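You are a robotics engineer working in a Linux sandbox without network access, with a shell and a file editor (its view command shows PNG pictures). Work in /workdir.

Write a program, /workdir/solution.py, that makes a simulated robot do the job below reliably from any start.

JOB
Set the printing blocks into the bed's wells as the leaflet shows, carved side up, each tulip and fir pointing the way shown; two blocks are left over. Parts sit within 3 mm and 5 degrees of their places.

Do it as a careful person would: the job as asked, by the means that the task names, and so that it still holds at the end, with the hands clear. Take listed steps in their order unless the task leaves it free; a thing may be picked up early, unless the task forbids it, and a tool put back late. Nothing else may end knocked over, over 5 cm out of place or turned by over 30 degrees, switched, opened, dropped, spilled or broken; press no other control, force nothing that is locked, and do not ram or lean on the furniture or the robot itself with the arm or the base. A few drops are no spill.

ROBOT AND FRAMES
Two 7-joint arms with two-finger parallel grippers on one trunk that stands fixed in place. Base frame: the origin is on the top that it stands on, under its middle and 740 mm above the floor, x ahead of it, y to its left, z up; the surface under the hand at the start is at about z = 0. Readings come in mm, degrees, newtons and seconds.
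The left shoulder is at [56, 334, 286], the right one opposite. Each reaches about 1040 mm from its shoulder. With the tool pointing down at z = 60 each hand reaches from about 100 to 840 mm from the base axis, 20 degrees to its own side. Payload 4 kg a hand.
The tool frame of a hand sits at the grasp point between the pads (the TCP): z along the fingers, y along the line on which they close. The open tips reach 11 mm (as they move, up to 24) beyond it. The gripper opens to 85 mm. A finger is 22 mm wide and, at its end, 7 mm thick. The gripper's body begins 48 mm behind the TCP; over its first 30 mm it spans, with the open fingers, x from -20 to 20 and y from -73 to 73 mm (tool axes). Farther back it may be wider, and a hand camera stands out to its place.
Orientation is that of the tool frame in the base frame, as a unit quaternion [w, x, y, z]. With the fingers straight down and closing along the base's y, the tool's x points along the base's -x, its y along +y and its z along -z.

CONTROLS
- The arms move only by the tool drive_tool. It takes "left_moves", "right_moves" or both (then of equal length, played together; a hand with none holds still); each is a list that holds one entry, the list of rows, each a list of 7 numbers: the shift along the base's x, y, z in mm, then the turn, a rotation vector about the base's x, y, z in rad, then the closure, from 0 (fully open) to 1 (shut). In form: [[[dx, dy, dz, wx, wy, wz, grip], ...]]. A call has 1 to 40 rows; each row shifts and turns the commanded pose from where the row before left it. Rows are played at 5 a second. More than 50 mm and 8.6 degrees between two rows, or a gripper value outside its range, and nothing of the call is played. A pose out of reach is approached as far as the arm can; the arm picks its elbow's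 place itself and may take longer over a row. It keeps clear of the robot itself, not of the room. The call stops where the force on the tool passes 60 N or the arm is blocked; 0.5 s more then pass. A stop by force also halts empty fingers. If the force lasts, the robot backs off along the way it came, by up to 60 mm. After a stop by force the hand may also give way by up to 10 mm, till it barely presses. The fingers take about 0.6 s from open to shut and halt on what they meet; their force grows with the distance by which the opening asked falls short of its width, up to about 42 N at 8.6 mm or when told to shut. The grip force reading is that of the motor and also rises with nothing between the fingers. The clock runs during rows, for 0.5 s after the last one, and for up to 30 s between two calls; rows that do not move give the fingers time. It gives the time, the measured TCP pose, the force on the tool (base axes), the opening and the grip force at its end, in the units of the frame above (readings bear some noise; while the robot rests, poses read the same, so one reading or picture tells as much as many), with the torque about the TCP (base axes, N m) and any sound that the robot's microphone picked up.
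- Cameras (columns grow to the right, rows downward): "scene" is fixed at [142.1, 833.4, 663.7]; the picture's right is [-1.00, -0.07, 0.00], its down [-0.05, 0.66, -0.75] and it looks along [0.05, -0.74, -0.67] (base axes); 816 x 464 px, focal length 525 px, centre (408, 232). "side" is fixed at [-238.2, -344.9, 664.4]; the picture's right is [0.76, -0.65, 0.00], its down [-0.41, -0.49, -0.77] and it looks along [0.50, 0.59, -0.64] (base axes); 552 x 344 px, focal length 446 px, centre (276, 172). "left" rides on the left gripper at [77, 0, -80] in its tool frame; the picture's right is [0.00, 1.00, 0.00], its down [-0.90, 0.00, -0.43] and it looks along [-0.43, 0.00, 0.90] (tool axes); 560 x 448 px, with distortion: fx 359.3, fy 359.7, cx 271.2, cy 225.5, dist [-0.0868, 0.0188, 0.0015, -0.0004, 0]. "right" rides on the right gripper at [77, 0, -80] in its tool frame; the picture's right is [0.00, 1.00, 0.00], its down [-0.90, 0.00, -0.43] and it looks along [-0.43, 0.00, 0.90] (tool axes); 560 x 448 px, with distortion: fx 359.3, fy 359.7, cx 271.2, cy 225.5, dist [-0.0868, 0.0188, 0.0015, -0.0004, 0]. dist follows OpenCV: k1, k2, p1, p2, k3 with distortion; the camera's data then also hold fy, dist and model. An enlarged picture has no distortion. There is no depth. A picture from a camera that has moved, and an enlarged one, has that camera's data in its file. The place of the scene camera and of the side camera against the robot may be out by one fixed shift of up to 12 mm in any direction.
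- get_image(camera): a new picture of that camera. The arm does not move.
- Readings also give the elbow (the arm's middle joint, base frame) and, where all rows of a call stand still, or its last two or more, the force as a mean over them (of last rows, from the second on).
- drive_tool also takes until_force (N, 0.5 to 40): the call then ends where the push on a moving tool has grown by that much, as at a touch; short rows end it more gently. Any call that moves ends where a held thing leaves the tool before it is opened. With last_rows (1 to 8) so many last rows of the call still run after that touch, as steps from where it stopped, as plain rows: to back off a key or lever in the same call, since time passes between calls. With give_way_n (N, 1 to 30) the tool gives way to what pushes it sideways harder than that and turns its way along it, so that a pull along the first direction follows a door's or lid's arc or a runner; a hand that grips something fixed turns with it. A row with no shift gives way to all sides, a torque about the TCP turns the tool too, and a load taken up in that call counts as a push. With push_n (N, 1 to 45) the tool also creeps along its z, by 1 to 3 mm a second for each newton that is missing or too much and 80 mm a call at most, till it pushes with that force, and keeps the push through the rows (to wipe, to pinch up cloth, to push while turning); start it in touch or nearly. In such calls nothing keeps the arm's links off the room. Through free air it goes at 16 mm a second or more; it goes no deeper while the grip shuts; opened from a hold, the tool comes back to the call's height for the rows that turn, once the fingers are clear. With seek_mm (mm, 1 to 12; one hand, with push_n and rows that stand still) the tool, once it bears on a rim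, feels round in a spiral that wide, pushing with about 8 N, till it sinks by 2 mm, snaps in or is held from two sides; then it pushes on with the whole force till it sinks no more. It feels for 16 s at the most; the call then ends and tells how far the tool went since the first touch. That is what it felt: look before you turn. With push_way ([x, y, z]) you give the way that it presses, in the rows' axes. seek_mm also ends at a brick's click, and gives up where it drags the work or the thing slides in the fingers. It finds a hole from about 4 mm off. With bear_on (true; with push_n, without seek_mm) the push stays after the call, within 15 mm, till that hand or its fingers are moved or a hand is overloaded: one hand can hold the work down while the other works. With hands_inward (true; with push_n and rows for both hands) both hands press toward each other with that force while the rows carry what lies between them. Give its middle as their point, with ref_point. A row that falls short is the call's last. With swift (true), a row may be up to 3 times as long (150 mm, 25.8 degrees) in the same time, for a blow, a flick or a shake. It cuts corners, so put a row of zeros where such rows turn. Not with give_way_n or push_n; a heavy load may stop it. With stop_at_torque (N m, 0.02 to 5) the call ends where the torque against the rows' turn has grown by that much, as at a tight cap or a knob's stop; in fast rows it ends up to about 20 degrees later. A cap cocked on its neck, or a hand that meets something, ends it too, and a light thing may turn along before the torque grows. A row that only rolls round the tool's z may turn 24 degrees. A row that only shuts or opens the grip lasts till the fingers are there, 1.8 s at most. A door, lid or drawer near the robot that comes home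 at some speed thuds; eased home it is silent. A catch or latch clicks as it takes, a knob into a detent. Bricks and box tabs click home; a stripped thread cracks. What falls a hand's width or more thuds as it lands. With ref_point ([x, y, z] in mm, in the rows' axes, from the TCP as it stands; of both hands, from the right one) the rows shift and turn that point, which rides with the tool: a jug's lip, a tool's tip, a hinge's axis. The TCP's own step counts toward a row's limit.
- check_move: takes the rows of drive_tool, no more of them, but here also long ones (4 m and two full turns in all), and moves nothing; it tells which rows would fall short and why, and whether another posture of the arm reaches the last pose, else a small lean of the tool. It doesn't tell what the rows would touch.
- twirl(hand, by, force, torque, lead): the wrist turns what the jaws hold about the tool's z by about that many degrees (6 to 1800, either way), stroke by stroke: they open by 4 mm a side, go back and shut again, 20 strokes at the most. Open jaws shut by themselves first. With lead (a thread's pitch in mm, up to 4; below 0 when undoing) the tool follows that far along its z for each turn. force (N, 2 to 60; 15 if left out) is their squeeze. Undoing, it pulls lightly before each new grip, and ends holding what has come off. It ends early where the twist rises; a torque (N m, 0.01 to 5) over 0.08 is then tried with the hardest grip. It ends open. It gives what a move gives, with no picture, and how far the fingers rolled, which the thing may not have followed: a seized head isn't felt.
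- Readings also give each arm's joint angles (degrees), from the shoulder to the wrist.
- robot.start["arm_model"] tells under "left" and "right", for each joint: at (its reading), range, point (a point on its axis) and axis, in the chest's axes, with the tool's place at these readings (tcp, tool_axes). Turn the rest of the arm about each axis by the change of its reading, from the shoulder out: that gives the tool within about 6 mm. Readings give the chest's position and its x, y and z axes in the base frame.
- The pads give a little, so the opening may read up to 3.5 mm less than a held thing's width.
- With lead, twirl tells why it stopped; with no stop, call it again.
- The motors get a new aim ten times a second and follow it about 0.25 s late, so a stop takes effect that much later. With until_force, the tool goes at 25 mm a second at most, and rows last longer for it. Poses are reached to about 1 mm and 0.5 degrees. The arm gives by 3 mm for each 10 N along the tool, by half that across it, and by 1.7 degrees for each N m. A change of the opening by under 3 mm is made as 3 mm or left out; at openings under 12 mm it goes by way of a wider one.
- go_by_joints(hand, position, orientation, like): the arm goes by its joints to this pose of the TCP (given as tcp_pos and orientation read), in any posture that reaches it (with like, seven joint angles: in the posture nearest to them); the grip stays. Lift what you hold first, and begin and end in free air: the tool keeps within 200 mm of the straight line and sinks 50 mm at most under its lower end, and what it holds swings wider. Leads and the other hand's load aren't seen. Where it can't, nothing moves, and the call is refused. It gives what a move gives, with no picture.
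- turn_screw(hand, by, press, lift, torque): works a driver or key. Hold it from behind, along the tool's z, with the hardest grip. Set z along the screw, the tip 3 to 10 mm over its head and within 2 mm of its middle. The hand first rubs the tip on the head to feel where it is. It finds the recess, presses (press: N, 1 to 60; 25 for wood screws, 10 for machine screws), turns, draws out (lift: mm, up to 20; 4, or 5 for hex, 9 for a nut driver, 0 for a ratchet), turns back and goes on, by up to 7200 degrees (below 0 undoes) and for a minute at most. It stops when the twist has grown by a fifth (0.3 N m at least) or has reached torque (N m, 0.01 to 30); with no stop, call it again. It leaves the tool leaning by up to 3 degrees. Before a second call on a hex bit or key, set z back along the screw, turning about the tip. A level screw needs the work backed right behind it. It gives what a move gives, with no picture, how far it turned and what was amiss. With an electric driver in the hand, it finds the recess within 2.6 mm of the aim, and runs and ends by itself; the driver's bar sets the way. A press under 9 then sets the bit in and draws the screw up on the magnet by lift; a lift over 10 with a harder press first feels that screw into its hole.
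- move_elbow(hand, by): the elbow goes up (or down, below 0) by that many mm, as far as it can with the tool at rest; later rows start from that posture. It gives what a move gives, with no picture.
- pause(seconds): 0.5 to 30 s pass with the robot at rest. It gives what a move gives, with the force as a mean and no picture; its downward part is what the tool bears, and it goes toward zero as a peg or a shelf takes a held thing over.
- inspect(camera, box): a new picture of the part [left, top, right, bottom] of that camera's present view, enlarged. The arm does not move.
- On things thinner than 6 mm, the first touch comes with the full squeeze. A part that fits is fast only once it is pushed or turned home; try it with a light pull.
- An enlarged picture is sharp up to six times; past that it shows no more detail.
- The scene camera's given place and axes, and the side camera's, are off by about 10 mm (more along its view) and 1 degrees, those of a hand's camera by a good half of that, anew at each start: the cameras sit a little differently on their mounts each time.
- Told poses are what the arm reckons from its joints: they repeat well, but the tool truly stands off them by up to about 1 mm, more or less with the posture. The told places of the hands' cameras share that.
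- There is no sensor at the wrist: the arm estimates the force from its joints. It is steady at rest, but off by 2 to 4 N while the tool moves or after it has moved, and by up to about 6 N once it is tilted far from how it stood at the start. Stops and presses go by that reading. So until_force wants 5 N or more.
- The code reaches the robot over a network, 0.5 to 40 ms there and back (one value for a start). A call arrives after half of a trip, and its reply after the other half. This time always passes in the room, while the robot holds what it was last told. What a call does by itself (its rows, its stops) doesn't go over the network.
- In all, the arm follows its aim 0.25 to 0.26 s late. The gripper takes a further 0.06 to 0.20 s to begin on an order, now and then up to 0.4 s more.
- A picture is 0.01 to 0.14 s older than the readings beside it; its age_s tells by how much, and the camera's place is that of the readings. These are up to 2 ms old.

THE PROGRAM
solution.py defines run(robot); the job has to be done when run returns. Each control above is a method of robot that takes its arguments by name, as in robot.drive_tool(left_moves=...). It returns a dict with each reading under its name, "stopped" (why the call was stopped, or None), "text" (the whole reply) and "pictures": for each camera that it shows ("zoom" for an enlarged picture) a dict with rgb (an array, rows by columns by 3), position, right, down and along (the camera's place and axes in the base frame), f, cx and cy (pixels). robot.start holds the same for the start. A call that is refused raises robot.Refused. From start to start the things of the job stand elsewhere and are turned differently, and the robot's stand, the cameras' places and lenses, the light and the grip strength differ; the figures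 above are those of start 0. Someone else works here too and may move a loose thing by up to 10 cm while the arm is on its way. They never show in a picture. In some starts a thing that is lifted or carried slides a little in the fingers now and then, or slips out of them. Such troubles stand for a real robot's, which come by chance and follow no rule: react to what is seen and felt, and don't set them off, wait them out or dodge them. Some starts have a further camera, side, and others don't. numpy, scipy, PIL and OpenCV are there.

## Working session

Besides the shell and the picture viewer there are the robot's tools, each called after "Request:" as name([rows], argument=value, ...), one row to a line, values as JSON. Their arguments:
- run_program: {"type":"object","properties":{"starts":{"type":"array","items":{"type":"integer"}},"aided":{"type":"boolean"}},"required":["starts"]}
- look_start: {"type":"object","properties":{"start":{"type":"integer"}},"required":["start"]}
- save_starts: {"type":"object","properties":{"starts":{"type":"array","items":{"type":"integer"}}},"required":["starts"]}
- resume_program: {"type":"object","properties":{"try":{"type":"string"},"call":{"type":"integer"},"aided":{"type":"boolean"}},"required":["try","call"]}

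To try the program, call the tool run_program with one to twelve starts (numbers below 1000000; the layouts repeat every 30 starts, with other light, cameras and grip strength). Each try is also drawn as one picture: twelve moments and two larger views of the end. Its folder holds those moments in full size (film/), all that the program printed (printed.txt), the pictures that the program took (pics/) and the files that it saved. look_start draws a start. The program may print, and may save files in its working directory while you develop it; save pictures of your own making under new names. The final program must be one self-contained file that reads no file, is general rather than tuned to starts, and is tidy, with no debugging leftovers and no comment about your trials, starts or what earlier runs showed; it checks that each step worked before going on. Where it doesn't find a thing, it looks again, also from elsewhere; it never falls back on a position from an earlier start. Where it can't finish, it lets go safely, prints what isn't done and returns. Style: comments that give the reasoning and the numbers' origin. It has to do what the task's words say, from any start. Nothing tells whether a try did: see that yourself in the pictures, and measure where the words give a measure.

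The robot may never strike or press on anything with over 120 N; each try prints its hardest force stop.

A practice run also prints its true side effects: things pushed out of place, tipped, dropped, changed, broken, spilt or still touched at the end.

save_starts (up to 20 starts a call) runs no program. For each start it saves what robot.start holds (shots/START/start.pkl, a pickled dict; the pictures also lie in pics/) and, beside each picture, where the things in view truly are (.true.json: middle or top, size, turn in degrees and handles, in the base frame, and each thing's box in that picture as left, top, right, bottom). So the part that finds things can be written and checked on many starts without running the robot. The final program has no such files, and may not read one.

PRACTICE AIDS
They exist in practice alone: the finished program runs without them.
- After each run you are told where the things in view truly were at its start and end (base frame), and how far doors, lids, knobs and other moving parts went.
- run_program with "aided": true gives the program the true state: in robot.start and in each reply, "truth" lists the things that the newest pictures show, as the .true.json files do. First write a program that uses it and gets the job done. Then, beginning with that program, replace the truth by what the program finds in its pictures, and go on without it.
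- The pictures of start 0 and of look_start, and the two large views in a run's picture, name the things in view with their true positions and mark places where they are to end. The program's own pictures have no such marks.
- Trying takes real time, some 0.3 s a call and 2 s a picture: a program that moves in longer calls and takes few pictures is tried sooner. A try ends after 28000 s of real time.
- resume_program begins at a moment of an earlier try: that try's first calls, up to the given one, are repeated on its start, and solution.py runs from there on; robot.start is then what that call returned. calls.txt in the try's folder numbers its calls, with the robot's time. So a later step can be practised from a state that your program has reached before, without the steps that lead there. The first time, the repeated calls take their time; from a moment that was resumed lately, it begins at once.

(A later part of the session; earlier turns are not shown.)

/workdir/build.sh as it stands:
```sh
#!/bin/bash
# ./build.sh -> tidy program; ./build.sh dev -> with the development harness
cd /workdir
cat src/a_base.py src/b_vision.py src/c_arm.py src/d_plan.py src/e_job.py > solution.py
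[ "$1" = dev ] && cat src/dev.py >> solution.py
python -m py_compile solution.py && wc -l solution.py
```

```bash
cd /workdir && cat src/d_plan.py; for d in runs/020_start*; do echo "$d maxF $(grep -oE 'F \[[^]]*\]' $d/dev.txt | tr -d 'F[]' | awk '{f=sqrt($1*$1+$2*$2+$3*$3); if(f>m)m=f} END{printf "%.0f",m}') calib-trouble $(grep -c 'calibrate TROUBLE' $d/dev.txt) $(grep -m1 find_bed $d/dev.txt | cut -c8-) $(grep -m1 'calibrate [lr]' $d/dev.txt | cut -c18-62)"; done
```

```text
# ---- Grasps ----

HOVER = 70.0  # backed off this far along the fingers, the camera has the block in mid-picture
CARRY = 56.0  # a carried block's bottom passes 18 mm over seated blocks, and has little way to fall
INSET = 6.0  # the middle of the touching part of a pad, from its end
# Seated blocks stand 18 mm apart, which leaves room for a finger at the narrow opening only.
WIDE, NARROW = 56.0, 46.0

# `hold` is the tool's pose in the block's frame, `target` the pose that the block is to get, and
# `well` is None for a move to a free spot.
Plan = namedtuple("Plan", "cost arm block hold opening target well")


@dataclass(eq=False)
class Block:
    kind: str
    pose: np.ndarray
    seen_from: float  # the camera's distance; the nearer, the better the pose


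def backed(poses, by):
    return poses @ level(0, 0, -by)


def lifted(tools, block):
    """The tool's poses with a block, now at this pose, raised to carrying height."""
    return raised(tools, max(CARRY - carry(block, BLOCK_CORNERS)[..., 2].min(), 30))


def holds(leans, pinches):
    """Tool poses that pinch a block from each side. A negative lean lifts the camera.

    `pinches(lean)` lists places for the pads: along the block's faces, and up from its bottom.
    """
    side, lean, along, height = np.array([(side, lean, *pinch) for side in (0, 90, 180, 270)
                                          for lean in leans for pinch in pinches(np.radians(lean))]).T
    rotations = turn("ZY", np.column_stack([side, lean])) @ DOWN
    places = np.column_stack([along * np.cos(np.radians(side)), along * np.sin(np.radians(side)), height])
    return frame(rotations, places - (FINGER_TIP - INSET) * rotations[:, :, 2])


# For a well the fingers' corners stay 11 mm up the block, 3 mm over the bed's top; and at a lean
# over 12 degrees the camera sees the held block too flatly to measure it.
WELL_HOLDS = holds((0, -15, -25, -35, 12),
                   lambda lean: [(0, 11 + INSET * np.cos(lean) + FINGER_WIDTH / 2 * abs(np.sin(lean)))])
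# Holds from all round, for a block that has fallen or that lies hard by the arm's own base.
ALL_HOLDS = holds(np.arange(-27, 28) * 6.5, lambda _: product((0, -8, 8, -15, 15), (6.5, 11.5, 17)))


def side_and_lean(hold):
    side = 90 * round(bearing(hold[:3, 1]) / 90) + 90
    fingers = turn("z", -side) @ hold[:3, 2]
    return side, np.degrees(np.arctan2(-fingers[0], -fingers[2]))


def pinched(hold):
    """A hold after the shutting pads have centred the block and squared it up."""
    side, lean = side_and_lean(hold)
    return level(0, 0, 0, side) @ frame(turn("y", lean) @ DOWN, turn("z", -side) @ hold[:3, 3] * [1, 0, 1])


def release(hold):
    """The block's pose over a level place as it is let go from a hold, and the cost of that way.

    So low, the hand can lean only from -45 to 30 degrees. But a block that stands on an edge drops
    onto its bottom from up to 57 degrees, and onto its side from up to 30. One that is upside down
    is therefore laid on its side first.
    """
    side, lean = side_and_lean(hold)
    for rest, leeway in ((0, 46), (90, 20), (-90, 20), (180, 46)):
        wanted = wrap(lean + rest)
        hand = np.clip(wanted, -45, 30)
        if abs(wanted - hand) <= leeway:
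            break
    rotation = turn("ZYZ", (side, hand - lean, -side))
    lowest = (BLOCK_CORNERS @ rotation.T)[:, 2].min()
    pose = frame(rotation, [0, 0, -lowest] - rotation @ BODY_MIDDLE * [1, 1, 0])
    clear = carry(pose @ hold, finger_points(2 * BLOCK_HALF))[:, 2].min() > 2
    return pose, abs(rest) + 0.5 * abs(wanted - hand) if clear else np.inf


def strain(arm, tools, block):
    """The cost of working at these tool poses, on a block that lies at this pose; inf if barred."""
    return -4 * np.min([arm.comfort(tools, working=True), arm.comfort(backed(tools, HOVER)),
                        arm.comfort(lifted(tools, block))], axis=0)


@lru_cache(None)
def finger_points(opening):
    """Points on and in both fingers, which are 7 mm thick at the end and 15 mm at 30 mm from it."""
    x, share, back, side = np.array(list(product(np.linspace(-11, 11, 6), (0, 0.5, 1), range(0, 45, 5), (-1, 1)))).T
    return np.column_stack([x, side * (opening / 2 + share * (7 + 0.27 * back)), FINGER_TIP - back])


def fingers_fit(tools, opening, bed, blocks):
    """At which tool poses the open fingers keep 2 mm from the table, the bed and these blocks."""
    points = carry(tools, finger_points(opening))
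    free = points[..., 2] > 2 + BED_TOP * over_bed(bed, points, 3)
    for block in blocks:
        if norm(tools[:, :2, 3] - block[:2, 3]).min() < 110:
            local = abs(carry(inverse(block), points) - [0, 0, MOTIF_TOP / 2])
            free &= (local - [BLOCK_HALF, BLOCK_HALF, MOTIF_TOP / 2]).max(axis=-1) > 2
    return free.all(axis=1)


def turned_like(pose, model):
    """The pose of a fourfold block, turned by quarters to be most like another."""
    return pose @ level(0, 0, 0, 90 * round(yaw_of(inverse(pose) @ model) / 90))


runs/020_start1005 maxF 11 calib-trouble 0 find_bed (282.0 64.0 0.0 y-2.0 t0.0) left bed (304.8 50.3 0.0 y-0.0 t0.0) mount [1
runs/020_start1009 maxF 16 calib-trouble 0 find_bed (408.0 -266.0 0.0 y46.0 t0.0) left bed (391.8 -244.4 0.0 y44.9 t0.0) mount 
runs/020_start1013 maxF 10 calib-trouble 0 find_bed (330.0 154.0 0.0 y-2.0 t0.0) left bed (304.6 150.1 0.0 y0.0 t0.0) mount [-
runs/020_start1044 maxF 15 calib-trouble 0 find_bed (294.0 -146.0 0.0 y46.0 t0.0) left bed (321.4 -173.6 0.0 y44.9 t0.0) mount 
runs/020_start1058 maxF 18 calib-trouble 0 find_bed (396.0 -236.0 0.0 y44.0 t0.0) left bed (392.4 -243.8 0.0 y44.8 t0.0) mount 
runs/020_start1071 maxF 16 calib-trouble 0 find_bed (396.0 238.0 0.0 y-46.0 t0.0) left bed (391.8 244.9 0.0 y-44.9 t0.0) mount 
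runs/020_start1076 maxF 11 calib-trouble 0 find_bed (306.0 184.0 0.0 y0.0 t0.0) left bed (305.0 150.0 0.0 y-0.0 t0.0) mount [
runs/020_start1077 maxF 13 calib-trouble 0 find_bed (342.0 88.0 0.0 y-2.0 t0.0) left bed (304.1 49.3 0.0 y0.1 t0.0) mount [7.
runs/020_start1082 maxF 13 calib-trouble 0 find_bed (258.0 -32.0 0.0 y-8.0 t0.0) left bed (304.8 49.8 0.0 y-0.1 t0.0) mount [-
runs/020_start1092 maxF 11 calib-trouble 0 find_bed (378.0 274.0 0.0 y-52.0 t0.0) right bed (392.4 243.6 0.0 y-44.8 t0.0) mount
runs/020_start29 maxF 12 calib-trouble 0 find_bed (318.0 52.0 0.0 y2.0 t0.0) left bed (304.5 49.7 0.0 y0.2 t0.0) mount [2.
runs/020_start33 maxF 14 calib-trouble 0 find_bed (390.0 244.0 0.0 y-46.0 t0.0) right bed (392.4 244.1 0.0 y-44.8 t0.0) mount
```

```bash
cd /workdir && grep -n "development harness\|_DROP\|_NOSIDE\|pickle\|open(\|truth" solution.py; grep -n -i "#.*\b\(trial\|earlier run\|start [0-9]\|debug\|tries\|todo\)" solution.py; md5sum solution.py
```

```text
1529:        def is_open(kind, point):
1533:        self.hints = [hint for hint in self.hints if hint[0] in dict(self.pattern) and is_open(*hint)]
b14af24165a154e3c46c7d27b2f07b5e  solution.py
```

Request:
run_program(starts=[50,90,125,158,199,246,283,316,355,404,447,491])

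```text
start 50: the program ran to its end; ended at 333 s after 240 calls; force stops 0; side effects: none; picture: runs/021_start50/film.png
truly, at the start (base frame, mm): tulip block middle [466.0, -497.0, 13.0], turned -99.0 degrees; rosette block middle [504.0, -245.0, 13.0], turned 39.0 degrees; tulip block middle [293.0, 63.0, 13.0], turned 163.0 degrees; fir block middle [372.0, -424.0, 13.0], turned -49.0 degrees; fir block middle [560.0, -309.0, 13.0], turned 140.0 degrees; rosette block middle [468.0, -295.0, 13.0], turned 48.0 degrees; rosette block middle [122.0, -251.0, 13.0], turned 81.0 degrees; tulip block middle [488.0, -380.0, 13.0], turned 161.0 degrees; tulip block middle [-99.0, -54.0, 13.0], turned -178.0 degrees; fir block middle [255.0, -379.0, 13.0], turned 22.0 degrees; rosette block middle [176.0, 132.0, 13.0], turned 66.0 degrees; fir block middle [12.0, -174.0, 13.0], turned -109.0 degrees; leaflet middle [585.0, -43.0, 133.0], turned -35.0 degrees; lozenge block middle [189.0, -52.0, 13.0], turned 140.0 degrees; lozenge block middle [138.0, -1.0, 13.0], turned 136.0 degrees
truly, at the end (base frame, mm): tulip block middle [352.0, -183.0, 25.0], turned -135.0 degrees; rosette block middle [272.0, -104.0, 25.0], turned 45.0 degrees; tulip block middle [233.0, -144.0, 25.0], turned 135.0 degrees; fir block middle [411.0, -203.0, 25.0], turned 135.0 degrees; fir block middle [292.0, -163.0, 25.0], turned -135.0 degrees; rosette block middle [252.0, -203.0, 25.0], turned 45.0 degrees; rosette block middle [391.0, -144.0, 25.0], turned 45.0 degrees; tulip block middle [312.0, -64.0, 25.0], turned -45.0 degrees; tulip block middle [312.0, -222.0, 25.0], turned 45.0 degrees; fir block middle [332.0, -124.0, 25.0], turned 45.0 degrees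; rosette block middle [371.0, -242.0, 25.0], turned 45.0 degrees; fir block middle [332.0, -282.0, 25.0], turned -46.0 degrees; lozenge block middle [189.0, -52.0, 13.0], turned 140.0 degrees; lozenge block middle [138.0, -1.0, 13.0], turned 136.0 degrees; leaflet middle [585.0, -43.0, 133.0], turned -35.0 degrees
Trying another way, as the left arm found no way.
All twelve blocks sit in their wells.

start 90: the program ran to its end; ended at 288 s after 220 calls; force stops 0; side effects: none; picture: runs/021_start90/film.png
truly, at the start (base frame, mm): tulip block middle [224.0, -76.0, 13.0], turned 42.0 degrees; rosette block middle [360.0, -36.0, 13.0], turned 12.0 degrees; tulip block middle [394.0, 324.0, 13.0], turned 80.0 degrees; fir block middle [151.0, -103.0, 13.0], turned -85.0 degrees; fir block middle [368.0, -147.0, 13.0], turned 96.0 degrees; rosette block middle [292.0, -28.0, 13.0], turned -15.0 degrees; rosette block middle [183.0, 353.0, 13.0], turned 53.0 degrees; tulip block middle [262.0, -154.0, 13.0], turned -175.0 degrees; tulip block middle [73.0, 422.0, 13.0], turned 4.0 degrees; fir block middle [151.0, -14.0, 13.0], turned 5.0 degrees; rosette block middle [413.0, 396.0, 13.0], turned 124.0 degrees; fir block middle [282.0, 479.0, 13.0], turned -31.0 degrees; leaflet middle [561.0, 45.0, 133.0], turned -100.0 degrees; lozenge block middle [297.0, 402.0, 13.0], turned 91.0 degrees; lozenge block middle [297.0, 330.0, 13.0], turned 95.0 degrees
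truly, at the end (base frame, mm): tulip block middle [319.0, 122.0, 25.0], turned -180.0 degrees; rosette block middle [375.0, 122.0, 25.0], turned 0.0 degrees; tulip block middle [263.0, 234.0, 25.0], turned 90.0 degrees; fir block middle [235.0, 66.0, 25.0], turned -90.0 degrees; fir block middle [291.0, 178.0, 25.0], turned 180.0 degrees; rosette block middle [235.0, 178.0, 25.0], turned 0.0 degrees; rosette block middle [291.0, 66.0, 25.0], turned 0.0 degrees; tulip block middle [375.0, 234.0, 25.0], turned -90.0 degrees; tulip block middle [263.0, 122.0, 25.0], turned 0.0 degrees; fir block middle [347.0, 178.0, 25.0], turned 0.0 degrees; rosette block middle [319.0, 234.0, 25.0], turned 90.0 degrees; fir block middle [347.0, 66.0, 25.0], turned 90.0 degrees; lozenge block middle [297.0, 330.0, 13.0], turned 95.0 degrees; lozenge block middle [297.0, 402.0, 13.0], turned 91.0 degrees; leaflet middle [561.0, 45.0, 133.0], turned -100.0 degrees
Looking for the tulip block, as it slipped out of the fingers.
All twelve blocks sit in their wells.

start 125: the program ran to its end; ended at 418 s after 317 calls; force stops 0; side effects: none; picture: runs/021_start125/film.png
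truly, at the start (base frame, mm): tulip block middle [295.0, -262.0, 13.0], turned -106.0 degrees; rosette block middle [390.0, -130.0, 13.0], turned -6.0 degrees; tulip block middle [390.0, 225.0, 13.0], turned -71.0 degrees; fir block middle [136.0, -173.0, 13.0], turned -84.0 degrees; fir block middle [421.0, -207.0, 13.0], turned 77.0 degrees; rosette block middle [312.0, -130.0, 13.0], turned -8.0 degrees; rosette block middle [153.0, 246.0, 13.0], turned 48.0 degrees; tulip block middle [359.0, -211.0, 13.0], turned 91.0 degrees; tulip block middle [171.0, 402.0, 13.0], turned -82.0 degrees; fir block middle [204.0, -163.0, 13.0], turned 4.0 degrees; rosette block middle [367.0, 352.0, 13.0], turned 45.0 degrees; fir block middle [147.0, 172.0, 13.0], turned 111.0 degrees; leaflet middle [575.0, 118.0, 133.0], turned -89.0 degrees; lozenge block middle [297.0, 230.0, 13.0], turned 95.0 degrees; sample ledger middle [660.0, -508.0, 30.0], turned -94.0 degrees; lozenge block middle [297.0, 302.0, 13.0], turned 91.0 degrees
truly, at the end (base frame, mm): tulip block middle [319.0, 22.0, 25.0], turned -180.0 degrees; rosette block middle [235.0, 78.0, 25.0], turned 90.0 degrees; tulip block middle [375.0, 134.0, 25.0], turned -90.0 degrees; fir block middle [235.0, -34.0, 25.0], turned -90.0 degrees; fir block middle [291.0, 78.0, 25.0], turned 180.0 degrees; rosette block middle [319.0, 134.0, 25.0], turned 0.0 degrees; rosette block middle [375.0, 22.0, 25.0], turned 90.0 degrees; tulip block middle [263.0, 134.0, 25.0], turned 90.0 degrees; tulip block middle [263.0, 22.0, 25.0], turned 0.0 degrees; fir block middle [347.0, -34.0, 25.0], turned 90.0 degrees; rosette block middle [291.0, -34.0, 25.0], turned 0.0 degrees; fir block middle [347.0, 78.0, 25.0],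 turned 0.0 degrees; lozenge block middle [297.0, 230.0, 13.0], turned 95.0 degrees; lozenge block middle [297.0, 302.0, 13.0], turned 91.0 degrees; leaflet middle [575.0, 118.0, 133.0], turned -89.0 degrees
Looking for the tulip block, as the fingers missed it.
Trying another way, as the right arm found no way.
Trying another way, as the right arm found no way.
Looking for the fir block, as it slipped out of the fingers.
Looking for the rosette block, as it slipped out of the fingers.
Trying another way, as the right arm found no way.
Trying another way, as the right arm found no way.
Trying another way, as the right arm found no way.
Trying another way, as the right arm found no way.
Trying another way, as the right arm found no way.
Trying another way, as the right arm found no way.
All twelve blocks sit in their wells.

start 158: the program ran to its end; ended at 344 s after 248 calls; force stops 0; side effects: none; picture: runs/021_start158/film.png
truly, at the start (base frame, mm): tulip block middle [587.0, -544.0, 13.0], turned -97.0 degrees; rosette block middle [571.0, -300.0, 13.0], turned 66.0 degrees; tulip block middle [328.0, -32.0, 13.0], turned -18.0 degrees; fir block middle [476.0, -529.0, 13.0], turned -44.0 degrees; fir block middle [656.0, -393.0, 13.0], turned 115.0 degrees; rosette block middle [511.0, -373.0, 13.0], turned 15.0 degrees; rosette block middle [181.0, -309.0, 13.0], turned 114.0 degrees; tulip block middle [532.0, -456.0, 13.0], turned -79.0 degrees; tulip block middle [31.0, -150.0, 13.0], turned 126.0 degrees; fir block middle [407.0, -490.0, 13.0], turned 64.0 degrees; rosette block middle [265.0, 86.0, 13.0], turned 119.0 degrees; fir block middle [203.0, -173.0, 13.0], turned -173.0 degrees; lozenge block middle [259.0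, -122.0, 13.0], turned 140.0 degrees; lozenge block middle [209.0, -71.0, 13.0], turned 136.0 degrees; leaflet middle [672.0, -118.0, 133.0], turned -49.0 degrees
truly, at the end (base frame, mm): tulip block middle [383.0, -294.0, 25.0], turned 45.0 degrees; rosette block middle [343.0, -174.0, 25.0], turned 45.0 degrees; tulip block middle [303.0, -214.0, 25.0], turned 135.0 degrees; fir block middle [402.0, -353.0, 25.0], turned -45.0 degrees; fir block middle [481.0, -274.0, 25.0], turned 135.0 degrees; rosette block middle [323.0, -274.0, 25.0], turned 45.0 degrees; rosette block middle [442.0, -314.0, 25.0], turned -135.0 degrees; tulip block middle [383.0, -135.0, 25.0], turned -45.0 degrees; tulip block middle [422.0, -254.0, 25.0], turned -135.0 degrees; fir block middle [402.0, -195.0, 25.0], turned 45.0 degrees; rosette block middle [461.0, -214.0, 25.0], turned 135.0 degrees; fir block middle [363.0, -234.0, 25.0], turned -135.0 degrees; lozenge block middle [259.0, -122.0, 13.0], turned 140.0 degrees; lozenge block middle [209.0, -71.0, 13.0], turned 136.0 degrees; linen cop middle [304.0, 403.0, 75.0], turned 85.0 degrees; linen cop middle [233.0, 460.0, 75.0], turned 45.0 degrees
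Trying another way, as the left arm found no way.
Trying another way, as the block did not go into its well.
All twelve blocks sit in their wells.

start 199: the program ran to its end; ended at 388 s after 283 calls; force stops 0; side effects: none; picture: runs/021_start199/film.png
truly, at the start (base frame, mm): tulip block middle [558.0, -621.0, 13.0], turned 119.0 degrees; rosette block middle [631.0, -279.0, 13.0], turned 34.0 degrees; tulip block middle [380.0, -18.0, 13.0], turned 37.0 degrees; fir block middle [556.0, -519.0, 13.0], turned 157.0 degrees; fir block middle [702.0, -373.0, 13.0], turned 123.0 degrees; rosette block middle [509.0, -388.0, 13.0], turned 30.0 degrees; rosette block middle [201.0, -381.0, 13.0], turned 65.0 degrees; tulip block middle [473.0, -480.0, 13.0], turned -81.0 degrees; tulip block middle [91.0, -49.0, 13.0], turned -129.0 degrees; fir block middle [324.0, -421.0, 13.0], turned 9.0 degrees; rosette block middle [190.0, 7.0, 13.0], turned -14.0 degrees; fir block middle [72.0, -223.0, 13.0], turned 104.0 degrees; lozenge block middle [259.0, -122.0, 13.0], turned 140.0 degrees; leaflet middle [634.0, -66.0, 133.0], turned -46.0 degrees; lozenge block middle [209.0, -71.0, 13.0], turned 136.0 degrees
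truly, at the end (base frame, mm): tulip block middle [422.0, -253.0, 25.0], turned -135.0 degrees; rosette block middle [462.0, -214.0, 25.0], turned 45.0 degrees; tulip block middle [303.0, -214.0, 25.0], turned 135.0 degrees; fir block middle [362.0, -234.0, 25.0], turned -135.0 degrees; fir block middle [481.0, -273.0, 25.0], turned 135.0 degrees; rosette block middle [323.0, -274.0, 25.0], turned 45.0 degrees; rosette block middle [442.0, -314.0, 25.0], turned 135.0 degrees; tulip block middle [382.0, -135.0, 25.0], turned -45.0 degrees; tulip block middle [382.0, -293.0, 25.0], turned 45.0 degrees; fir block middle [402.0, -194.0, 25.0], turned 45.0 degrees; rosette block middle [343.0, -175.0, 25.0], turned -45.0 degrees; fir block middle [402.0, -353.0, 25.0], turned -45.0 degrees; leaflet middle [634.0, -66.0, 133.0], turned -46.0 degrees; lozenge block middle [259.0, -122.0, 13.0], turned 140.0 degrees; lozenge block middle [209.0, -71.0, 13.0], turned 136.0 degrees; linen cop middle [304.0, 403.0, 75.0], turned 85.0 degrees
Looking for the fir block, as it is not seen sitting in its well.
Trying another way, as the block lies otherwise than planned for.
Looking for the tulip block, as it is not seen sitting in its well.
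All twelve blocks sit in their wells.

start 246: the program ran to its end; ended at 440 s after 307 calls; force stops 0; side effects: none; picture: runs/021_start246/film.png
truly, at the start (base frame, mm): tulip block middle [199.0, -157.0, 13.0], turned -174.0 degrees; rosette block middle [409.0, -32.0, 13.0], turned -2.0 degrees; tulip block middle [372.0, 377.0, 13.0], turned -41.0 degrees; fir block middle [143.0, -58.0, 13.0], turned -99.0 degrees; fir block middle [375.0, -143.0, 13.0], turned -89.0 degrees; rosette block middle [309.0, -30.0, 13.0], turned -64.0 degrees; rosette block middle [120.0, 253.0, 13.0], turned 104.0 degrees; tulip block middle [301.0, -141.0, 13.0], turned 77.0 degrees; tulip block middle [13.0, 432.0, 13.0], turned -28.0 degrees; fir block middle [150.0, 61.0, 13.0], turned 8.0 degrees; rosette block middle [278.0, 474.0, 13.0], turned -36.0 degrees; fir block middle [224.0, 368.0, 13.0], turned -63.0 degrees; leaflet middle [601.0, 250.0, 133.0], turned -95.0 degrees; lozenge block middle [297.0, 402.0, 13.0], turned 91.0 degrees; lozenge block middle [297.0, 330.0, 13.0], turned 95.0 degrees; linen cop middle [700.0, 670.0, 75.0], turned 40.0 degrees
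truly, at the end (base frame, mm): tulip block middle [375.0, 234.0, 25.0], turned -90.0 degrees; rosette block middle [235.0, 178.0, 25.0], turned 0.0 degrees; tulip block middle [319.0, 122.0, 25.0], turned -180.0 degrees; fir block middle [291.0, 178.0, 25.0], turned -180.0 degrees; fir block middle [347.0, 66.0, 25.0], turned 90.0 degrees; rosette block middle [319.0, 234.0, 25.0], turned 0.0 degrees; rosette block middle [375.0, 122.0, 25.0], turned 90.0 degrees; tulip block middle [263.0, 234.0, 25.0], turned 90.0 degrees; tulip block middle [263.0, 122.0, 25.0], turned 0.0 degrees; fir block middle [347.0, 178.0, 25.0], turned 0.0 degrees; rosette block middle [291.0, 66.0, 25.0], turned -90.0 degrees; fir block middle [235.0, 66.0, 25.0], turned -90.0 degrees; leaflet middle [601.0, 250.0, 133.0], turned -95.0 degrees; lozenge block middle [297.0, 330.0, 13.0], turned 95.0 degrees; lozenge block middle [297.0, 402.0, 13.0], turned 91.0 degrees
Looking for the rosette block, as it slipped out of the fingers.
Trying another way, as the right arm found no way.
Trying another way, as the right arm found no way.
Trying another way, as the right arm found no way.
Trying another way, as the right arm found no way.
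Trying another way, as the right arm found no way.
Trying another way, as the right arm found no way.
Looking for the rosette block, as it slipped out of the fingers.
Trying another way, as the right arm found no way.
Trying another way, as the right arm found no way.
Trying another way, as the right arm found no way.
Trying another way, as the right arm found no way.
All twelve blocks sit in their wells.

start 283: the program ran to its end; ended at 281 s after 215 calls; force stops 0; side effects: none; picture: runs/021_start283/film.png
truly, at the start (base frame, mm): tulip block middle [114.0, -231.0, 13.0], turned -167.0 degrees; rosette block middle [364.0, -81.0, 13.0], turned -8.0 degrees; tulip block middle [432.0, 296.0, 13.0], turned 146.0 degrees; fir block middle [129.0, -87.0, 13.0], turned -60.0 degrees; fir block middle [361.0, -197.0, 13.0], turned 86.0 degrees; rosette block middle [297.0, -80.0, 13.0], turned -5.0 degrees; rosette block middle [135.0, 151.0, 13.0], turned 144.0 degrees; tulip block middle [184.0, -185.0, 13.0], turned 161.0 degrees; tulip block middle [275.0, 522.0, 13.0], turned 94.0 degrees; fir block middle [121.0, 47.0, 13.0], turned -23.0 degrees; rosette block middle [519.0, 342.0, 13.0], turned -96.0 degrees; fir block middle [117.0, 248.0, 13.0], turned 77.0 degrees; lozenge block middle [297.0, 280.0, 13.0], turned 95.0 degrees; leaflet middle [578.0, 13.0, 133.0], turned -103.0 degrees; lozenge block middle [297.0, 352.0, 13.0], turned 91.0 degrees
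truly, at the end (base frame, mm): tulip block middle [319.0, 72.0, 25.0], turned 180.0 degrees; rosette block middle [375.0, 72.0, 25.0], turned 0.0 degrees; tulip block middle [263.0, 184.0, 25.0], turned 90.0 degrees; fir block middle [347.0, 16.0, 25.0], turned 90.0 degrees; fir block middle [291.0, 128.0, 25.0], turned 180.0 degrees; rosette block middle [235.0, 128.0, 25.0], turned 0.0 degrees; rosette block middle [319.0, 184.0, 25.0], turned -180.0 degrees; tulip block middle [375.0, 184.0, 25.0], turned -90.0 degrees; tulip block middle [263.0, 72.0, 25.0], turned 0.0 degrees; fir block middle [347.0, 128.0, 25.0], turned 0.0 degrees; rosette block middle [291.0, 16.0, 25.0], turned -90.0 degrees; fir block middle [235.0, 16.0, 25.0], turned -90.0 degrees; leaflet middle [578.0, 13.0, 133.0], turned -103.0 degrees; lozenge block middle [297.0, 280.0, 13.0], turned 95.0 degrees; lozenge block middle [297.0, 352.0, 13.0], turned 91.0 degrees
All twelve blocks sit in their wells.

start 316: the program ran to its end; ended at 355 s after 250 calls; force stops 0; side effects: none; picture: runs/021_start316/film.png
truly, at the start (base frame, mm): tulip block middle [130.0, -244.0, 13.0], turned -113.0 degrees; rosette block middle [403.0, -135.0, 13.0], turned -26.0 degrees; tulip block middle [416.0, 259.0, 13.0], turned -60.0 degrees; fir block middle [124.0, -81.0, 13.0], turned -66.0 degrees; fir block middle [380.0, -249.0, 13.0], turned 78.0 degrees; rosette block middle [332.0, -128.0, 13.0], turned -6.0 degrees; rosette block middle [182.0, 235.0, 13.0], turned 7.0 degrees; tulip block middle [228.0, -217.0, 13.0], turned 91.0 degrees; tulip block middle [181.0, 388.0, 13.0], turned 155.0 degrees; fir block middle [229.0, -155.0, 13.0], turned -88.0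 degrees; rosette block middle [276.0, 395.0, 13.0], turned -136.0 degrees; fir block middle [43.0, 231.0, 13.0], turned 79.0 degrees; leaflet middle [587.0, 132.0, 133.0], turned -83.0 degrees; lozenge block middle [297.0, 230.0, 13.0], turned 95.0 degrees; sample ledger middle [660.0, -508.0, 30.0], turned -94.0 degrees; lozenge block middle [297.0, 302.0, 13.0], turned 91.0 degrees
truly, at the end (base frame, mm): tulip block middle [263.0, 22.0, 25.0], turned 0.0 degrees; rosette block middle [375.0, 22.0, 25.0], turned 0.0 degrees; tulip block middle [375.0, 134.0, 25.0], turned -90.0 degrees; fir block middle [347.0, 78.0, 25.0], turned 0.0 degrees; fir block middle [291.0, 78.0, 25.0], turned -180.0 degrees; rosette block middle [319.0, 134.0, 25.0], turned 0.0 degrees; rosette block middle [235.0, 78.0, 25.0], turned 0.0 degrees; tulip block middle [319.0, 22.0, 25.0], turned -180.0 degrees; tulip block middle [263.0, 134.0, 25.0], turned 90.0 degrees; fir block middle [347.0, -34.0, 25.0], turned 90.0 degrees; rosette block middle [291.0, -34.0, 25.0], turned -91.0 degrees; fir block middle [235.0, -34.0, 25.0], turned -90.0 degrees; lozenge block middle [297.0, 230.0, 13.0], turned 95.0 degrees; lozenge block middle [297.0, 302.0, 13.0], turned 91.0 degrees; leaflet middle [587.0, 132.0, 133.0], turned -83.0 degrees
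Looking for the tulip block, as the fingers missed it.
Trying another way, as the left arm found no way.
All twelve blocks sit in their wells.

start 355: the program ran to its end; ended at 308 s after 220 calls; force stops 0; side effects: none; picture: runs/021_start355/film.png
truly, at the start (base frame, mm): tulip block middle [317.0, -387.0, 13.0], turned -67.0 degrees; rosette block middle [376.0, -125.0, 13.0], turned -7.0 degrees; tulip block middle [426.0, 273.0, 13.0], turned -162.0 degrees; fir block middle [115.0, -196.0, 13.0], turned -76.0 degrees; fir block middle [441.0, -155.0, 13.0], turned 117.0 degrees; rosette block middle [313.0, -164.0, 13.0], turned 1.0 degrees; rosette block middle [126.0, 167.0, 13.0], turned 102.0 degrees; tulip block middle [200.0, -169.0, 13.0], turned 30.0 degrees; tulip block middle [298.0, 413.0, 13.0], turned -45.0 degrees; fir block middle [149.0, -68.0, 13.0], turned -20.0 degrees; rosette block middle [496.0, 280.0, 13.0], turned -82.0 degrees; fir block middle [154.0, 235.0, 13.0], turned 82.0 degrees; leaflet middle [619.0, 5.0, 133.0], turned -96.0 degrees; sample ledger middle [660.0, -508.0, 30.0], turned -94.0 degrees; lozenge block middle [297.0, 230.0, 13.0], turned 95.0 degrees; sample ledger middle [660.0, -515.0, 10.0], turned -94.0 degrees
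truly, at the end (base frame, mm): tulip block middle [263.0, 22.0, 25.0], turned 0.0 degrees; rosette block middle [235.0, 78.0, 25.0], turned 0.0 degrees; tulip block middle [375.0, 134.0, 25.0], turned -90.0 degrees; fir block middle [347.0, -34.0, 25.0], turned 89.0 degrees; fir block middle [291.0, 78.0, 25.0], turned -180.0 degrees; rosette block middle [375.0, 22.0, 25.0], turned 0.0 degrees; rosette block middle [319.0, 134.0, 25.0], turned 90.0 degrees; tulip block middle [263.0, 134.0, 25.0], turned 90.0 degrees; tulip block middle [319.0, 22.0, 25.0], turned -180.0 degrees; fir block middle [347.0, 78.0, 25.0], turned 0.0 degrees; rosette block middle [291.0, -34.0, 25.0], turned -90.0 degrees; fir block middle [235.0, -34.0, 25.0], turned -90.0 degrees; leaflet middle [619.0, 5.0, 133.0], turned -96.0 degrees; lozenge block middle [297.0, 230.0, 13.0], turned 95.0 degrees; lozenge block middle [297.0, 302.0, 13.0], turned 91.0 degrees
All twelve blocks sit in their wells.

start 404: the program ran to its end; ended at 324 s after 231 calls; force stops 0; side effects: none; picture: runs/021_start404/film.png
truly, at the start (base frame, mm): tulip block middle [52.0, -125.0, 13.0], turned 2.0 degrees; rosette block middle [370.0, -145.0, 13.0], turned 4.0 degrees; tulip block middle [455.0, 206.0, 13.0], turned -152.0 degrees; fir block middle [146.0, -115.0, 13.0], turned -111.0 degrees; fir block middle [359.0, -235.0, 13.0], turned 92.0 degrees; rosette block middle [304.0, -117.0, 13.0], turned -6.0 degrees; rosette block middle [139.0, 269.0, 13.0], turned 178.0 degrees; tulip block middle [229.0, -155.0, 13.0], turned 80.0 degrees; tulip block middle [125.0, 416.0, 13.0], turned 93.0 degrees; fir block middle [138.0, -32.0, 13.0], turned -28.0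 degrees; rosette block middle [396.0, 378.0, 13.0], turned 22.0 degrees; fir block middle [205.0, 272.0, 13.0], turned 76.0 degrees; leaflet middle [553.0, -60.0, 133.0], turned -83.0 degrees; lozenge block middle [297.0, 230.0, 13.0], turned 95.0 degrees; lozenge block middle [297.0, 302.0, 13.0], turned 91.0 degrees
truly, at the end (base frame, mm): tulip block middle [319.0, 22.0, 25.0], turned -180.0 degrees; rosette block middle [319.0, 134.0, 25.0], turned 0.0 degrees; tulip block middle [375.0, 134.0, 25.0], turned -90.0 degrees; fir block middle [235.0, -34.0, 25.0], turned -90.0 degrees; fir block middle [291.0, 78.0, 25.0], turned -180.0 degrees; rosette block middle [235.0, 78.0, 25.0], turned 0.0 degrees; rosette block middle [291.0, -34.0, 25.0], turned -180.0 degrees; tulip block middle [263.0, 134.0, 25.0], turned 90.0 degrees; tulip block middle [263.0, 22.0, 25.0], turned 0.0 degrees; fir block middle [347.0, -34.0, 25.0], turned 90.0 degrees; rosette block middle [375.0, 22.0, 25.0], turned 0.0 degrees; fir block middle [347.0, 78.0, 25.0], turned 0.0 degrees; leaflet middle [553.0, -60.0, 133.0], turned -83.0 degrees; lozenge block middle [297.0, 230.0, 13.0], turned 95.0 degrees; lozenge block middle [297.0, 302.0, 13.0], turned 91.0 degrees
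All twelve blocks sit in their wells.

start 447: the program ran to its end; ended at 303 s after 221 calls; force stops 0; side effects: none; picture: runs/021_start447/film.png
truly, at the start (base frame, mm): tulip block middle [22.0, -172.0, 13.0], turned 127.0 degrees; rosette block middle [469.0, -108.0, 13.0], turned 36.0 degrees; tulip block middle [385.0, 244.0, 13.0], turned -24.0 degrees; fir block middle [142.0, -183.0, 13.0], turned -62.0 degrees; fir block middle [398.0, -207.0, 13.0], turned 115.0 degrees; rosette block middle [375.0, -131.0, 13.0], turned -14.0 degrees; rosette block middle [86.0, 100.0, 13.0], turned -32.0 degrees; tulip block middle [308.0, -250.0, 13.0], turned 53.0 degrees; tulip block middle [229.0, 261.0, 13.0], turned -56.0 degrees; fir block middle [149.0, -41.0, 13.0], turned -26.0 degrees; rosette block middle [383.0, 328.0, 13.0], turned -156.0 degrees; fir block middle [52.0, 246.0, 13.0], turned -23.0 degrees; leaflet middle [577.0, 165.0, 133.0], turned -78.0 degrees; sample ledger middle [660.0, -508.0, 30.0], turned -94.0 degrees; lozenge block middle [297.0, 230.0, 13.0], turned 95.0 degrees; sample ledger middle [660.0, -515.0, 10.0], turned -94.0 degrees
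truly, at the end (base frame, mm): tulip block middle [263.0, 134.0, 25.0], turned 90.0 degrees; rosette block middle [375.0, 22.0, 25.0], turned 0.0 degrees; tulip block middle [263.0, 22.0, 25.0], turned 0.0 degrees; fir block middle [347.0, -34.0, 25.0], turned 90.0 degrees; fir block middle [291.0, 78.0, 25.0], turned -180.0 degrees; rosette block middle [235.0, 78.0, 25.0], turned 0.0 degrees; rosette block middle [319.0, 134.0, 25.0], turned 0.0 degrees; tulip block middle [319.0, 22.0, 25.0], turned -180.0 degrees; tulip block middle [375.0, 134.0, 25.0], turned -90.0 degrees; fir block middle [347.0, 78.0, 25.0], turned 0.0 degrees; rosette block middle [291.0, -34.0, 25.0], turned -180.0 degrees; fir block middle [235.0, -34.0, 25.0], turned -90.0 degrees; leaflet middle [577.0, 165.0, 133.0], turned -78.0 degrees; lozenge block middle [297.0, 230.0, 13.0], turned 95.0 degrees; lozenge block middle [297.0, 302.0, 13.0], turned 91.0 degrees; castle post middle [270.0, 1290.0, 97.0], turned -92.0 degrees
All twelve blocks sit in their wells.

start 491: the program ran to its end; ended at 547 s after 402 calls; force stops 0; side effects: none; picture: runs/021_start491/film.png
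truly, at the start (base frame, mm): tulip block middle [156.0, 142.0, 13.0], turned -127.0 degrees; rosette block middle [317.0, 83.0, 13.0], turned -44.0 degrees; tulip block middle [563.0, 323.0, 13.0], turned -130.0 degrees; fir block middle [96.0, 207.0, 13.0], turned -115.0 degrees; fir block middle [340.0, -55.0, 13.0], turned 55.0 degrees; rosette block middle [253.0, 135.0, 13.0], turned -58.0 degrees; rosette block middle [467.0, 420.0, 13.0], turned 44.0 degrees; tulip block middle [235.0, 51.0, 13.0], turned 70.0 degrees; tulip block middle [527.0, 647.0, 13.0], turned -102.0 degrees; fir block middle [211.0, 309.0, 13.0], turned -18.0 degrees; rosette block middle [644.0, 417.0, 13.0], turned 113.0 degrees; fir block middle [410.0, 529.0, 13.0], turned -32.0 degrees; leaflet middle [584.0, 77.0, 133.0], turned -121.0 degrees; lozenge block middle [565.0, 428.0, 13.0], turned 46.0 degrees; lozenge block middle [514.0, 377.0, 13.0], turned 50.0 degrees
truly, at the end (base frame, mm): tulip block middle [382.0, 215.0, 25.0], turned 135.0 degrees; rosette block middle [422.0, 175.0, 25.0], turned -45.0 degrees; tulip block middle [501.0, 254.0, 25.0], turned -135.0 degrees; fir block middle [284.0, 234.0, 25.0], turned -135.0 degrees; fir block middle [402.0, 274.0, 25.0], turned 135.0 degrees; rosette block middle [363.0, 314.0, 25.0], turned -45.0 degrees; rosette block middle [462.0, 294.0, 25.0], turned 45.0 degrees; tulip block middle [422.0, 333.0, 25.0], turned 45.0 degrees; tulip block middle [343.0, 255.0, 25.0], turned -45.0 degrees; fir block middle [363.0, 155.0, 25.0], turned 45.0 degrees; rosette block middle [323.0, 195.0, 25.0], turned 135.0 degrees; fir block middle [442.0, 234.0, 25.0], turned -45.0 degrees; leaflet middle [584.0, 77.0, 133.0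], turned -121.0 degrees; lozenge block middle [514.0, 377.0, 13.0], turned 50.0 degrees; lozenge block middle [565.0, 428.0, 13.0], turned 46.0 degrees
Trying another way, as the block did not go into its well.
Trying another way, as the block did not go into its well.
Looking for the fir block, as it is not seen sitting in its well.
Trying another way, as the block did not go into its well.
Trying another way, as the block did not go into its well.
Looking for the fir block, as it is not seen sitting in its well.
All twelve blocks sit in their wells.
```

```bash
cd /workdir && cp solution.py solution_021.py; ls runs/021_start491 runs/021_start491/pics | head -20; head -c 1500 runs/021_start491/calls.txt; ./build.sh dev
```

```text
runs/021_start491:
calls.txt
film
film.png
pics
printed.txt
solution.py

runs/021_start491/pics:
000_left.json
000_left.png
000_right.json
000_right.png
000_scene.json
000_scene.png
000_side.json
000_side.png
003_right.json
003_right.png
007_right.json
1 1.7 s check_move
2 4.4 s drive_tool
3 4.4 s get_image
4 4.5 s check_move
5 7.2 s drive_tool
6 7.2 s get_image
7 7.2 s check_move
8 9.0 s drive_tool
9 9.0 s get_image
10 9.1 s check_move
11 11.8 s drive_tool
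12 11.8 s get_image
13 14.6 s move_elbow
14 14.6 s check_move
15 18.1 s drive_tool
16 18.1 s check_move
17 23.0 s drive_tool
18 23.1 s get_image
19 23.2 s check_move
20 25.5 s drive_tool
21 25.5 s get_image
22 25.5 s check_move
23 27.2 s drive_tool
24 27.2 s get_image
25 27.3 s check_move
26 30.6 s drive_tool
27 30.6 s get_image
28 31.8 s check_move
29 36.3 s drive_tool
30 36.3 s get_image
31 36.6 s inspect
32 42.3 s move_elbow
33 42.3 s check_move
34 44.4 s drive_tool
35 44.4 s get_image
36 48.1 s drive_tool
37 49.0 s drive_tool
38 50.3 s drive_tool
39 50.4 s check_move
40 51.9 s drive_tool
41 51.9 s get_image
42 53.5 s drive_tool
43 54.8 s drive_tool
44 56.4 s drive_tool
45 57.7 s drive_tool
46 57.7 s get_image
47 58.3 s check_move
48 60.0 s drive_tool
49 60.1 s get_image
50 63.6 s drive_tool
51 65.2 s drive_tool
52 66.5 s drive_tool
53 66.6 s check_move
54 68.1 s drive_tool
55 68.1 s get_image
56 69.8 s drive_tool
57 71.1 s drive_tool
58 72.6 s drive_tool
59 74.0 s drive_tool
60 74.0 s get_image
61 74.8 s check_move
62 77.3 s drive_tool
63 77.3 s check_move
64 79.8 s drive_tool
65 79.8 s get_image
66 83.5 s drive_tool
67 85.1 s drive_tool
68 86.5 s drive_tool
69 86.5 s check_move
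70 89.2 s drive_tool
71 89.2 s get_image
72 90.9 s drive_tool
73 92.2 s drive_tool
74 93.2022 solution.py
```

Request:
run_program(starts=[491,199,246,125])

```text
start 491: the program ran to its end; ended at 541 s after 383 calls; force stops 0; side effects: none; picture: runs/022_start491/film.png
truly, at the start (base frame, mm): tulip block middle [156.0, 142.0, 13.0], turned -127.0 degrees; rosette block middle [317.0, 83.0, 13.0], turned -44.0 degrees; tulip block middle [563.0, 323.0, 13.0], turned -130.0 degrees; fir block middle [96.0, 207.0, 13.0], turned -115.0 degrees; fir block middle [340.0, -55.0, 13.0], turned 55.0 degrees; rosette block middle [253.0, 135.0, 13.0], turned -58.0 degrees; rosette block middle [467.0, 420.0, 13.0], turned 44.0 degrees; tulip block middle [235.0, 51.0, 13.0], turned 70.0 degrees; tulip block middle [527.0, 647.0, 13.0], turned -102.0 degrees; fir block middle [211.0, 309.0, 13.0], turned -18.0 degrees; rosette block middle [644.0, 417.0, 13.0], turned 113.0 degrees; fir block middle [410.0, 529.0, 13.0], turned -32.0 degrees; leaflet middle [584.0, 77.0, 133.0], turned -121.0 degrees; lozenge block middle [565.0, 428.0, 13.0], turned 46.0 degrees; lozenge block middle [514.0, 377.0, 13.0], turned 50.0 degrees
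truly, at the end (base frame, mm): tulip block middle [382.0, 214.0, 25.0], turned 136.0 degrees; rosette block middle [422.0, 175.0, 25.0], turned -45.0 degrees; tulip block middle [501.0, 254.0, 25.0], turned -135.0 degrees; fir block middle [284.0, 234.0, 25.0], turned -135.0 degrees; fir block middle [403.0, 274.0, 25.0], turned 135.0 degrees; rosette block middle [363.0, 314.0, 25.0], turned -45.0 degrees; rosette block middle [461.0, 294.0, 25.0], turned 45.0 degrees; tulip block middle [422.0, 334.0, 25.0], turned 45.0 degrees; tulip block middle [343.0, 254.0, 25.0], turned -45.0 degrees; fir block middle [363.0, 155.0, 25.0], turned 45.0 degrees; rosette block middle [323.0, 195.0, 25.0], turned 135.0 degrees; fir block middle [442.0, 234.0, 25.0], turned -45.0 degrees; leaflet middle [584.0, 77.0, 133.0], turned -121.0 degrees; lozenge block middle [514.0, 377.0, 13.0], turned 50.0 degrees; lozenge block middle [565.0, 428.0, 13.0], turned 46.0 degrees
Trying another way, as the block did not go into its well.
Trying another way, as the block did not go into its well.
Trying another way, as the block did not go into its well.
Looking for the fir block, as it is not seen sitting in its well.
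Looking for the fir block, as it slipped out of the fingers.
Trying another way, as the block did not go into its well.
Trying another way, as the block did not go into its well.
All twelve blocks sit in their wells.
sim 541 s, real 977 s, calls 383, pics 93

start 199: the program ran to its end; ended at 471 s after 345 calls; force stops 0; side effects: none; picture: runs/022_start199/film.png
truly, at the start (base frame, mm): tulip block middle [558.0, -621.0, 13.0], turned 119.0 degrees; rosette block middle [631.0, -279.0, 13.0], turned 34.0 degrees; tulip block middle [380.0, -18.0, 13.0], turned 37.0 degrees; fir block middle [556.0, -519.0, 13.0], turned 157.0 degrees; fir block middle [702.0, -373.0, 13.0], turned 123.0 degrees; rosette block middle [509.0, -388.0, 13.0], turned 30.0 degrees; rosette block middle [201.0, -381.0, 13.0], turned 65.0 degrees; tulip block middle [473.0, -480.0, 13.0], turned -81.0 degrees; tulip block middle [91.0, -49.0, 13.0], turned -129.0 degrees; fir block middle [324.0, -421.0, 13.0], turned 9.0 degrees; rosette block middle [190.0, 7.0, 13.0], turned -14.0 degrees; fir block middle [72.0, -223.0, 13.0], turned 104.0 degrees; lozenge block middle [259.0, -122.0, 13.0], turned 140.0 degrees; leaflet middle [634.0, -66.0, 133.0], turned -46.0 degrees; lozenge block middle [209.0, -71.0, 13.0], turned 136.0 degrees
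truly, at the end (base frame, mm): tulip block middle [422.0, -254.0, 25.0], turned -135.0 degrees; rosette block middle [462.0, -214.0, 25.0], turned 45.0 degrees; tulip block middle [303.0, -214.0, 25.0], turned 135.0 degrees; fir block middle [363.0, -234.0, 25.0], turned -135.0 degrees; fir block middle [481.0, -273.0, 25.0], turned 135.0 degrees; rosette block middle [323.0, -273.0, 25.0], turned 45.0 degrees; rosette block middle [442.0, -313.0, 25.0], turned 135.0 degrees; tulip block middle [383.0, -135.0, 25.0], turned -45.0 degrees; tulip block middle [383.0, -293.0, 25.0], turned 45.0 degrees; fir block middle [403.0, -194.0, 25.0], turned 45.0 degrees; rosette block middle [343.0, -174.0, 25.0], turned -45.0 degrees; fir block middle [402.0, -353.0, 25.0], turned -45.0 degrees; lozenge block middle [259.0, -122.0, 13.0], turned 140.0 degrees; lozenge block middle [209.0, -71.0, 13.0], turned 136.0 degrees; leaflet middle [634.0, -66.0, 133.0], turned -46.0 degrees
Looking for the rosette block, as it is not seen sitting in its well.
Trying another way, as the block did not go into its well.
Looking for the tulip block, as it is not seen sitting in its well.
Looking for the fir block, as it is not seen sitting in its well.
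All twelve blocks sit in their wells.
sim 471 s, real 842 s, calls 345, pics 86

start 246: the program ran to its end; ended at 323 s after 233 calls; force stops 0; side effects: none; picture: runs/022_start246/film.png
truly, at the start (base frame, mm): tulip block middle [199.0, -157.0, 13.0], turned -174.0 degrees; rosette block middle [409.0, -32.0, 13.0], turned -2.0 degrees; tulip block middle [372.0, 377.0, 13.0], turned -41.0 degrees; fir block middle [143.0, -58.0, 13.0], turned -99.0 degrees; fir block middle [375.0, -143.0, 13.0], turned -89.0 degrees; rosette block middle [309.0, -30.0, 13.0], turned -64.0 degrees; rosette block middle [120.0, 253.0, 13.0], turned 104.0 degrees; tulip block middle [301.0, -141.0, 13.0], turned 77.0 degrees; tulip block middle [13.0, 432.0, 13.0], turned -28.0 degrees; fir block middle [150.0, 61.0, 13.0], turned 8.0 degrees; rosette block middle [278.0, 474.0, 13.0], turned -36.0 degrees; fir block middle [224.0, 368.0, 13.0], turned -63.0 degrees; leaflet middle [601.0, 250.0, 133.0], turned -95.0 degrees; lozenge block middle [297.0, 402.0, 13.0], turned 91.0 degrees; lozenge block middle [297.0, 330.0, 13.0], turned 95.0 degrees; linen cop middle [700.0, 670.0, 75.0], turned 40.0 degrees
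truly, at the end (base frame, mm): tulip block middle [375.0, 234.0, 25.0], turned -90.0 degrees; rosette block middle [235.0, 178.0, 25.0], turned 89.0 degrees; tulip block middle [319.0, 122.0, 25.0], turned 180.0 degrees; fir block middle [291.0, 178.0, 25.0], turned 180.0 degrees; fir block middle [347.0, 66.0, 25.0], turned 90.0 degrees; rosette block middle [319.0, 234.0, 25.0], turned -90.0 degrees; rosette block middle [291.0, 66.0, 25.0], turned 90.0 degrees; tulip block middle [263.0, 234.0, 25.0], turned 90.0 degrees; tulip block middle [278.0, 138.0, 33.0], turned -4.0 degrees; fir block middle [347.0, 178.0, 25.0], turned 0.0 degrees; rosette block middle [375.0, 122.0, 25.0], turned -90.0 degrees; fir block middle [235.0, 66.0, 25.0], turned -90.0 degrees; lozenge block middle [297.0, 330.0, 13.0], turned 95.0 degrees; lozenge block middle [297.0, 402.0, 13.0], turned 91.0 degrees; leaflet middle [601.0, 250.0, 133.0], turned -95.0 degrees
Looking for the tulip block, as it slipped out of the fingers.
The tulip for well 9 has to wait: a block that can't be grasped lies over the well.
The tulip for well 9 has to wait: a block that can't be grasped lies over the well.
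The tulip for well 9 has to wait: a block that can't be grasped lies over the well.
Not done: wells [9] (counted down the columns from the left).
sim 323 s, real 527 s, calls 233, pics 52

start 125: the program ran to its end; ended at 368 s after 268 calls; force stops 0; side effects: none; picture: runs/022_start125/film.png
truly, at the start (base frame, mm): tulip block middle [295.0, -262.0, 13.0], turned -106.0 degrees; rosette block middle [390.0, -130.0, 13.0], turned -6.0 degrees; tulip block middle [390.0, 225.0, 13.0], turned -71.0 degrees; fir block middle [136.0, -173.0, 13.0], turned -84.0 degrees; fir block middle [421.0, -207.0, 13.0], turned 77.0 degrees; rosette block middle [312.0, -130.0, 13.0], turned -8.0 degrees; rosette block middle [153.0, 246.0, 13.0], turned 48.0 degrees; tulip block middle [359.0, -211.0, 13.0], turned 91.0 degrees; tulip block middle [171.0, 402.0, 13.0], turned -82.0 degrees; fir block middle [204.0, -163.0, 13.0], turned 4.0 degrees; rosette block middle [367.0, 352.0, 13.0], turned 45.0 degrees; fir block middle [147.0, 172.0, 13.0], turned 111.0 degrees; leaflet middle [575.0, 118.0, 133.0], turned -89.0 degrees; lozenge block middle [297.0, 230.0, 13.0], turned 95.0 degrees; sample ledger middle [660.0, -508.0, 30.0], turned -94.0 degrees; lozenge block middle [297.0, 302.0, 13.0], turned 91.0 degrees
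truly, at the end (base frame, mm): tulip block middle [319.0, 22.0, 25.0], turned 180.0 degrees; rosette block middle [235.0, 78.0, 25.0], turned 0.0 degrees; tulip block middle [375.0, 134.0, 25.0], turned -90.0 degrees; fir block middle [235.0, -34.0, 25.0], turned -90.0 degrees; fir block middle [291.0, 78.0, 25.0], turned -180.0 degrees; rosette block middle [319.0, 134.0, 25.0], turned 0.0 degrees; rosette block middle [291.0, -34.0, 25.0], turned 90.0 degrees; tulip block middle [263.0, 134.0, 25.0], turned 90.0 degrees; tulip block middle [263.0, 22.0, 29.0], turned 0.0 degrees; fir block middle [347.0, -34.0, 25.0], turned 90.0 degrees; rosette block middle [375.0, 22.0, 25.0], turned 0.0 degrees; fir block middle [347.0, 78.0, 25.0], turned 0.0 degrees; lozenge block middle [297.0, 230.0, 13.0], turned 95.0 degrees; lozenge block middle [297.0, 302.0, 13.0], turned 91.0 degrees; leaflet middle [575.0, 118.0, 133.0], turned -89.0 degrees
Trying another way, as the right arm found no way.
Trying another way, as the right arm found no way.
Trying another way, as the right arm found no way.
Trying another way, as the right arm found no way.
Trying another way, as the right arm found no way.
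Trying another way, as the right arm found no way.
Trying another way, as the right arm found no way.
Trying another way, as the right arm found no way.
Trying another way, as the right arm found no way.
Trying another way, as the right arm found no way.
Looking for the rosette block, as it slipped out of the fingers.
All twelve blocks sit in their wells.
sim 368 s, real 636 s, calls 268, pics 52
```

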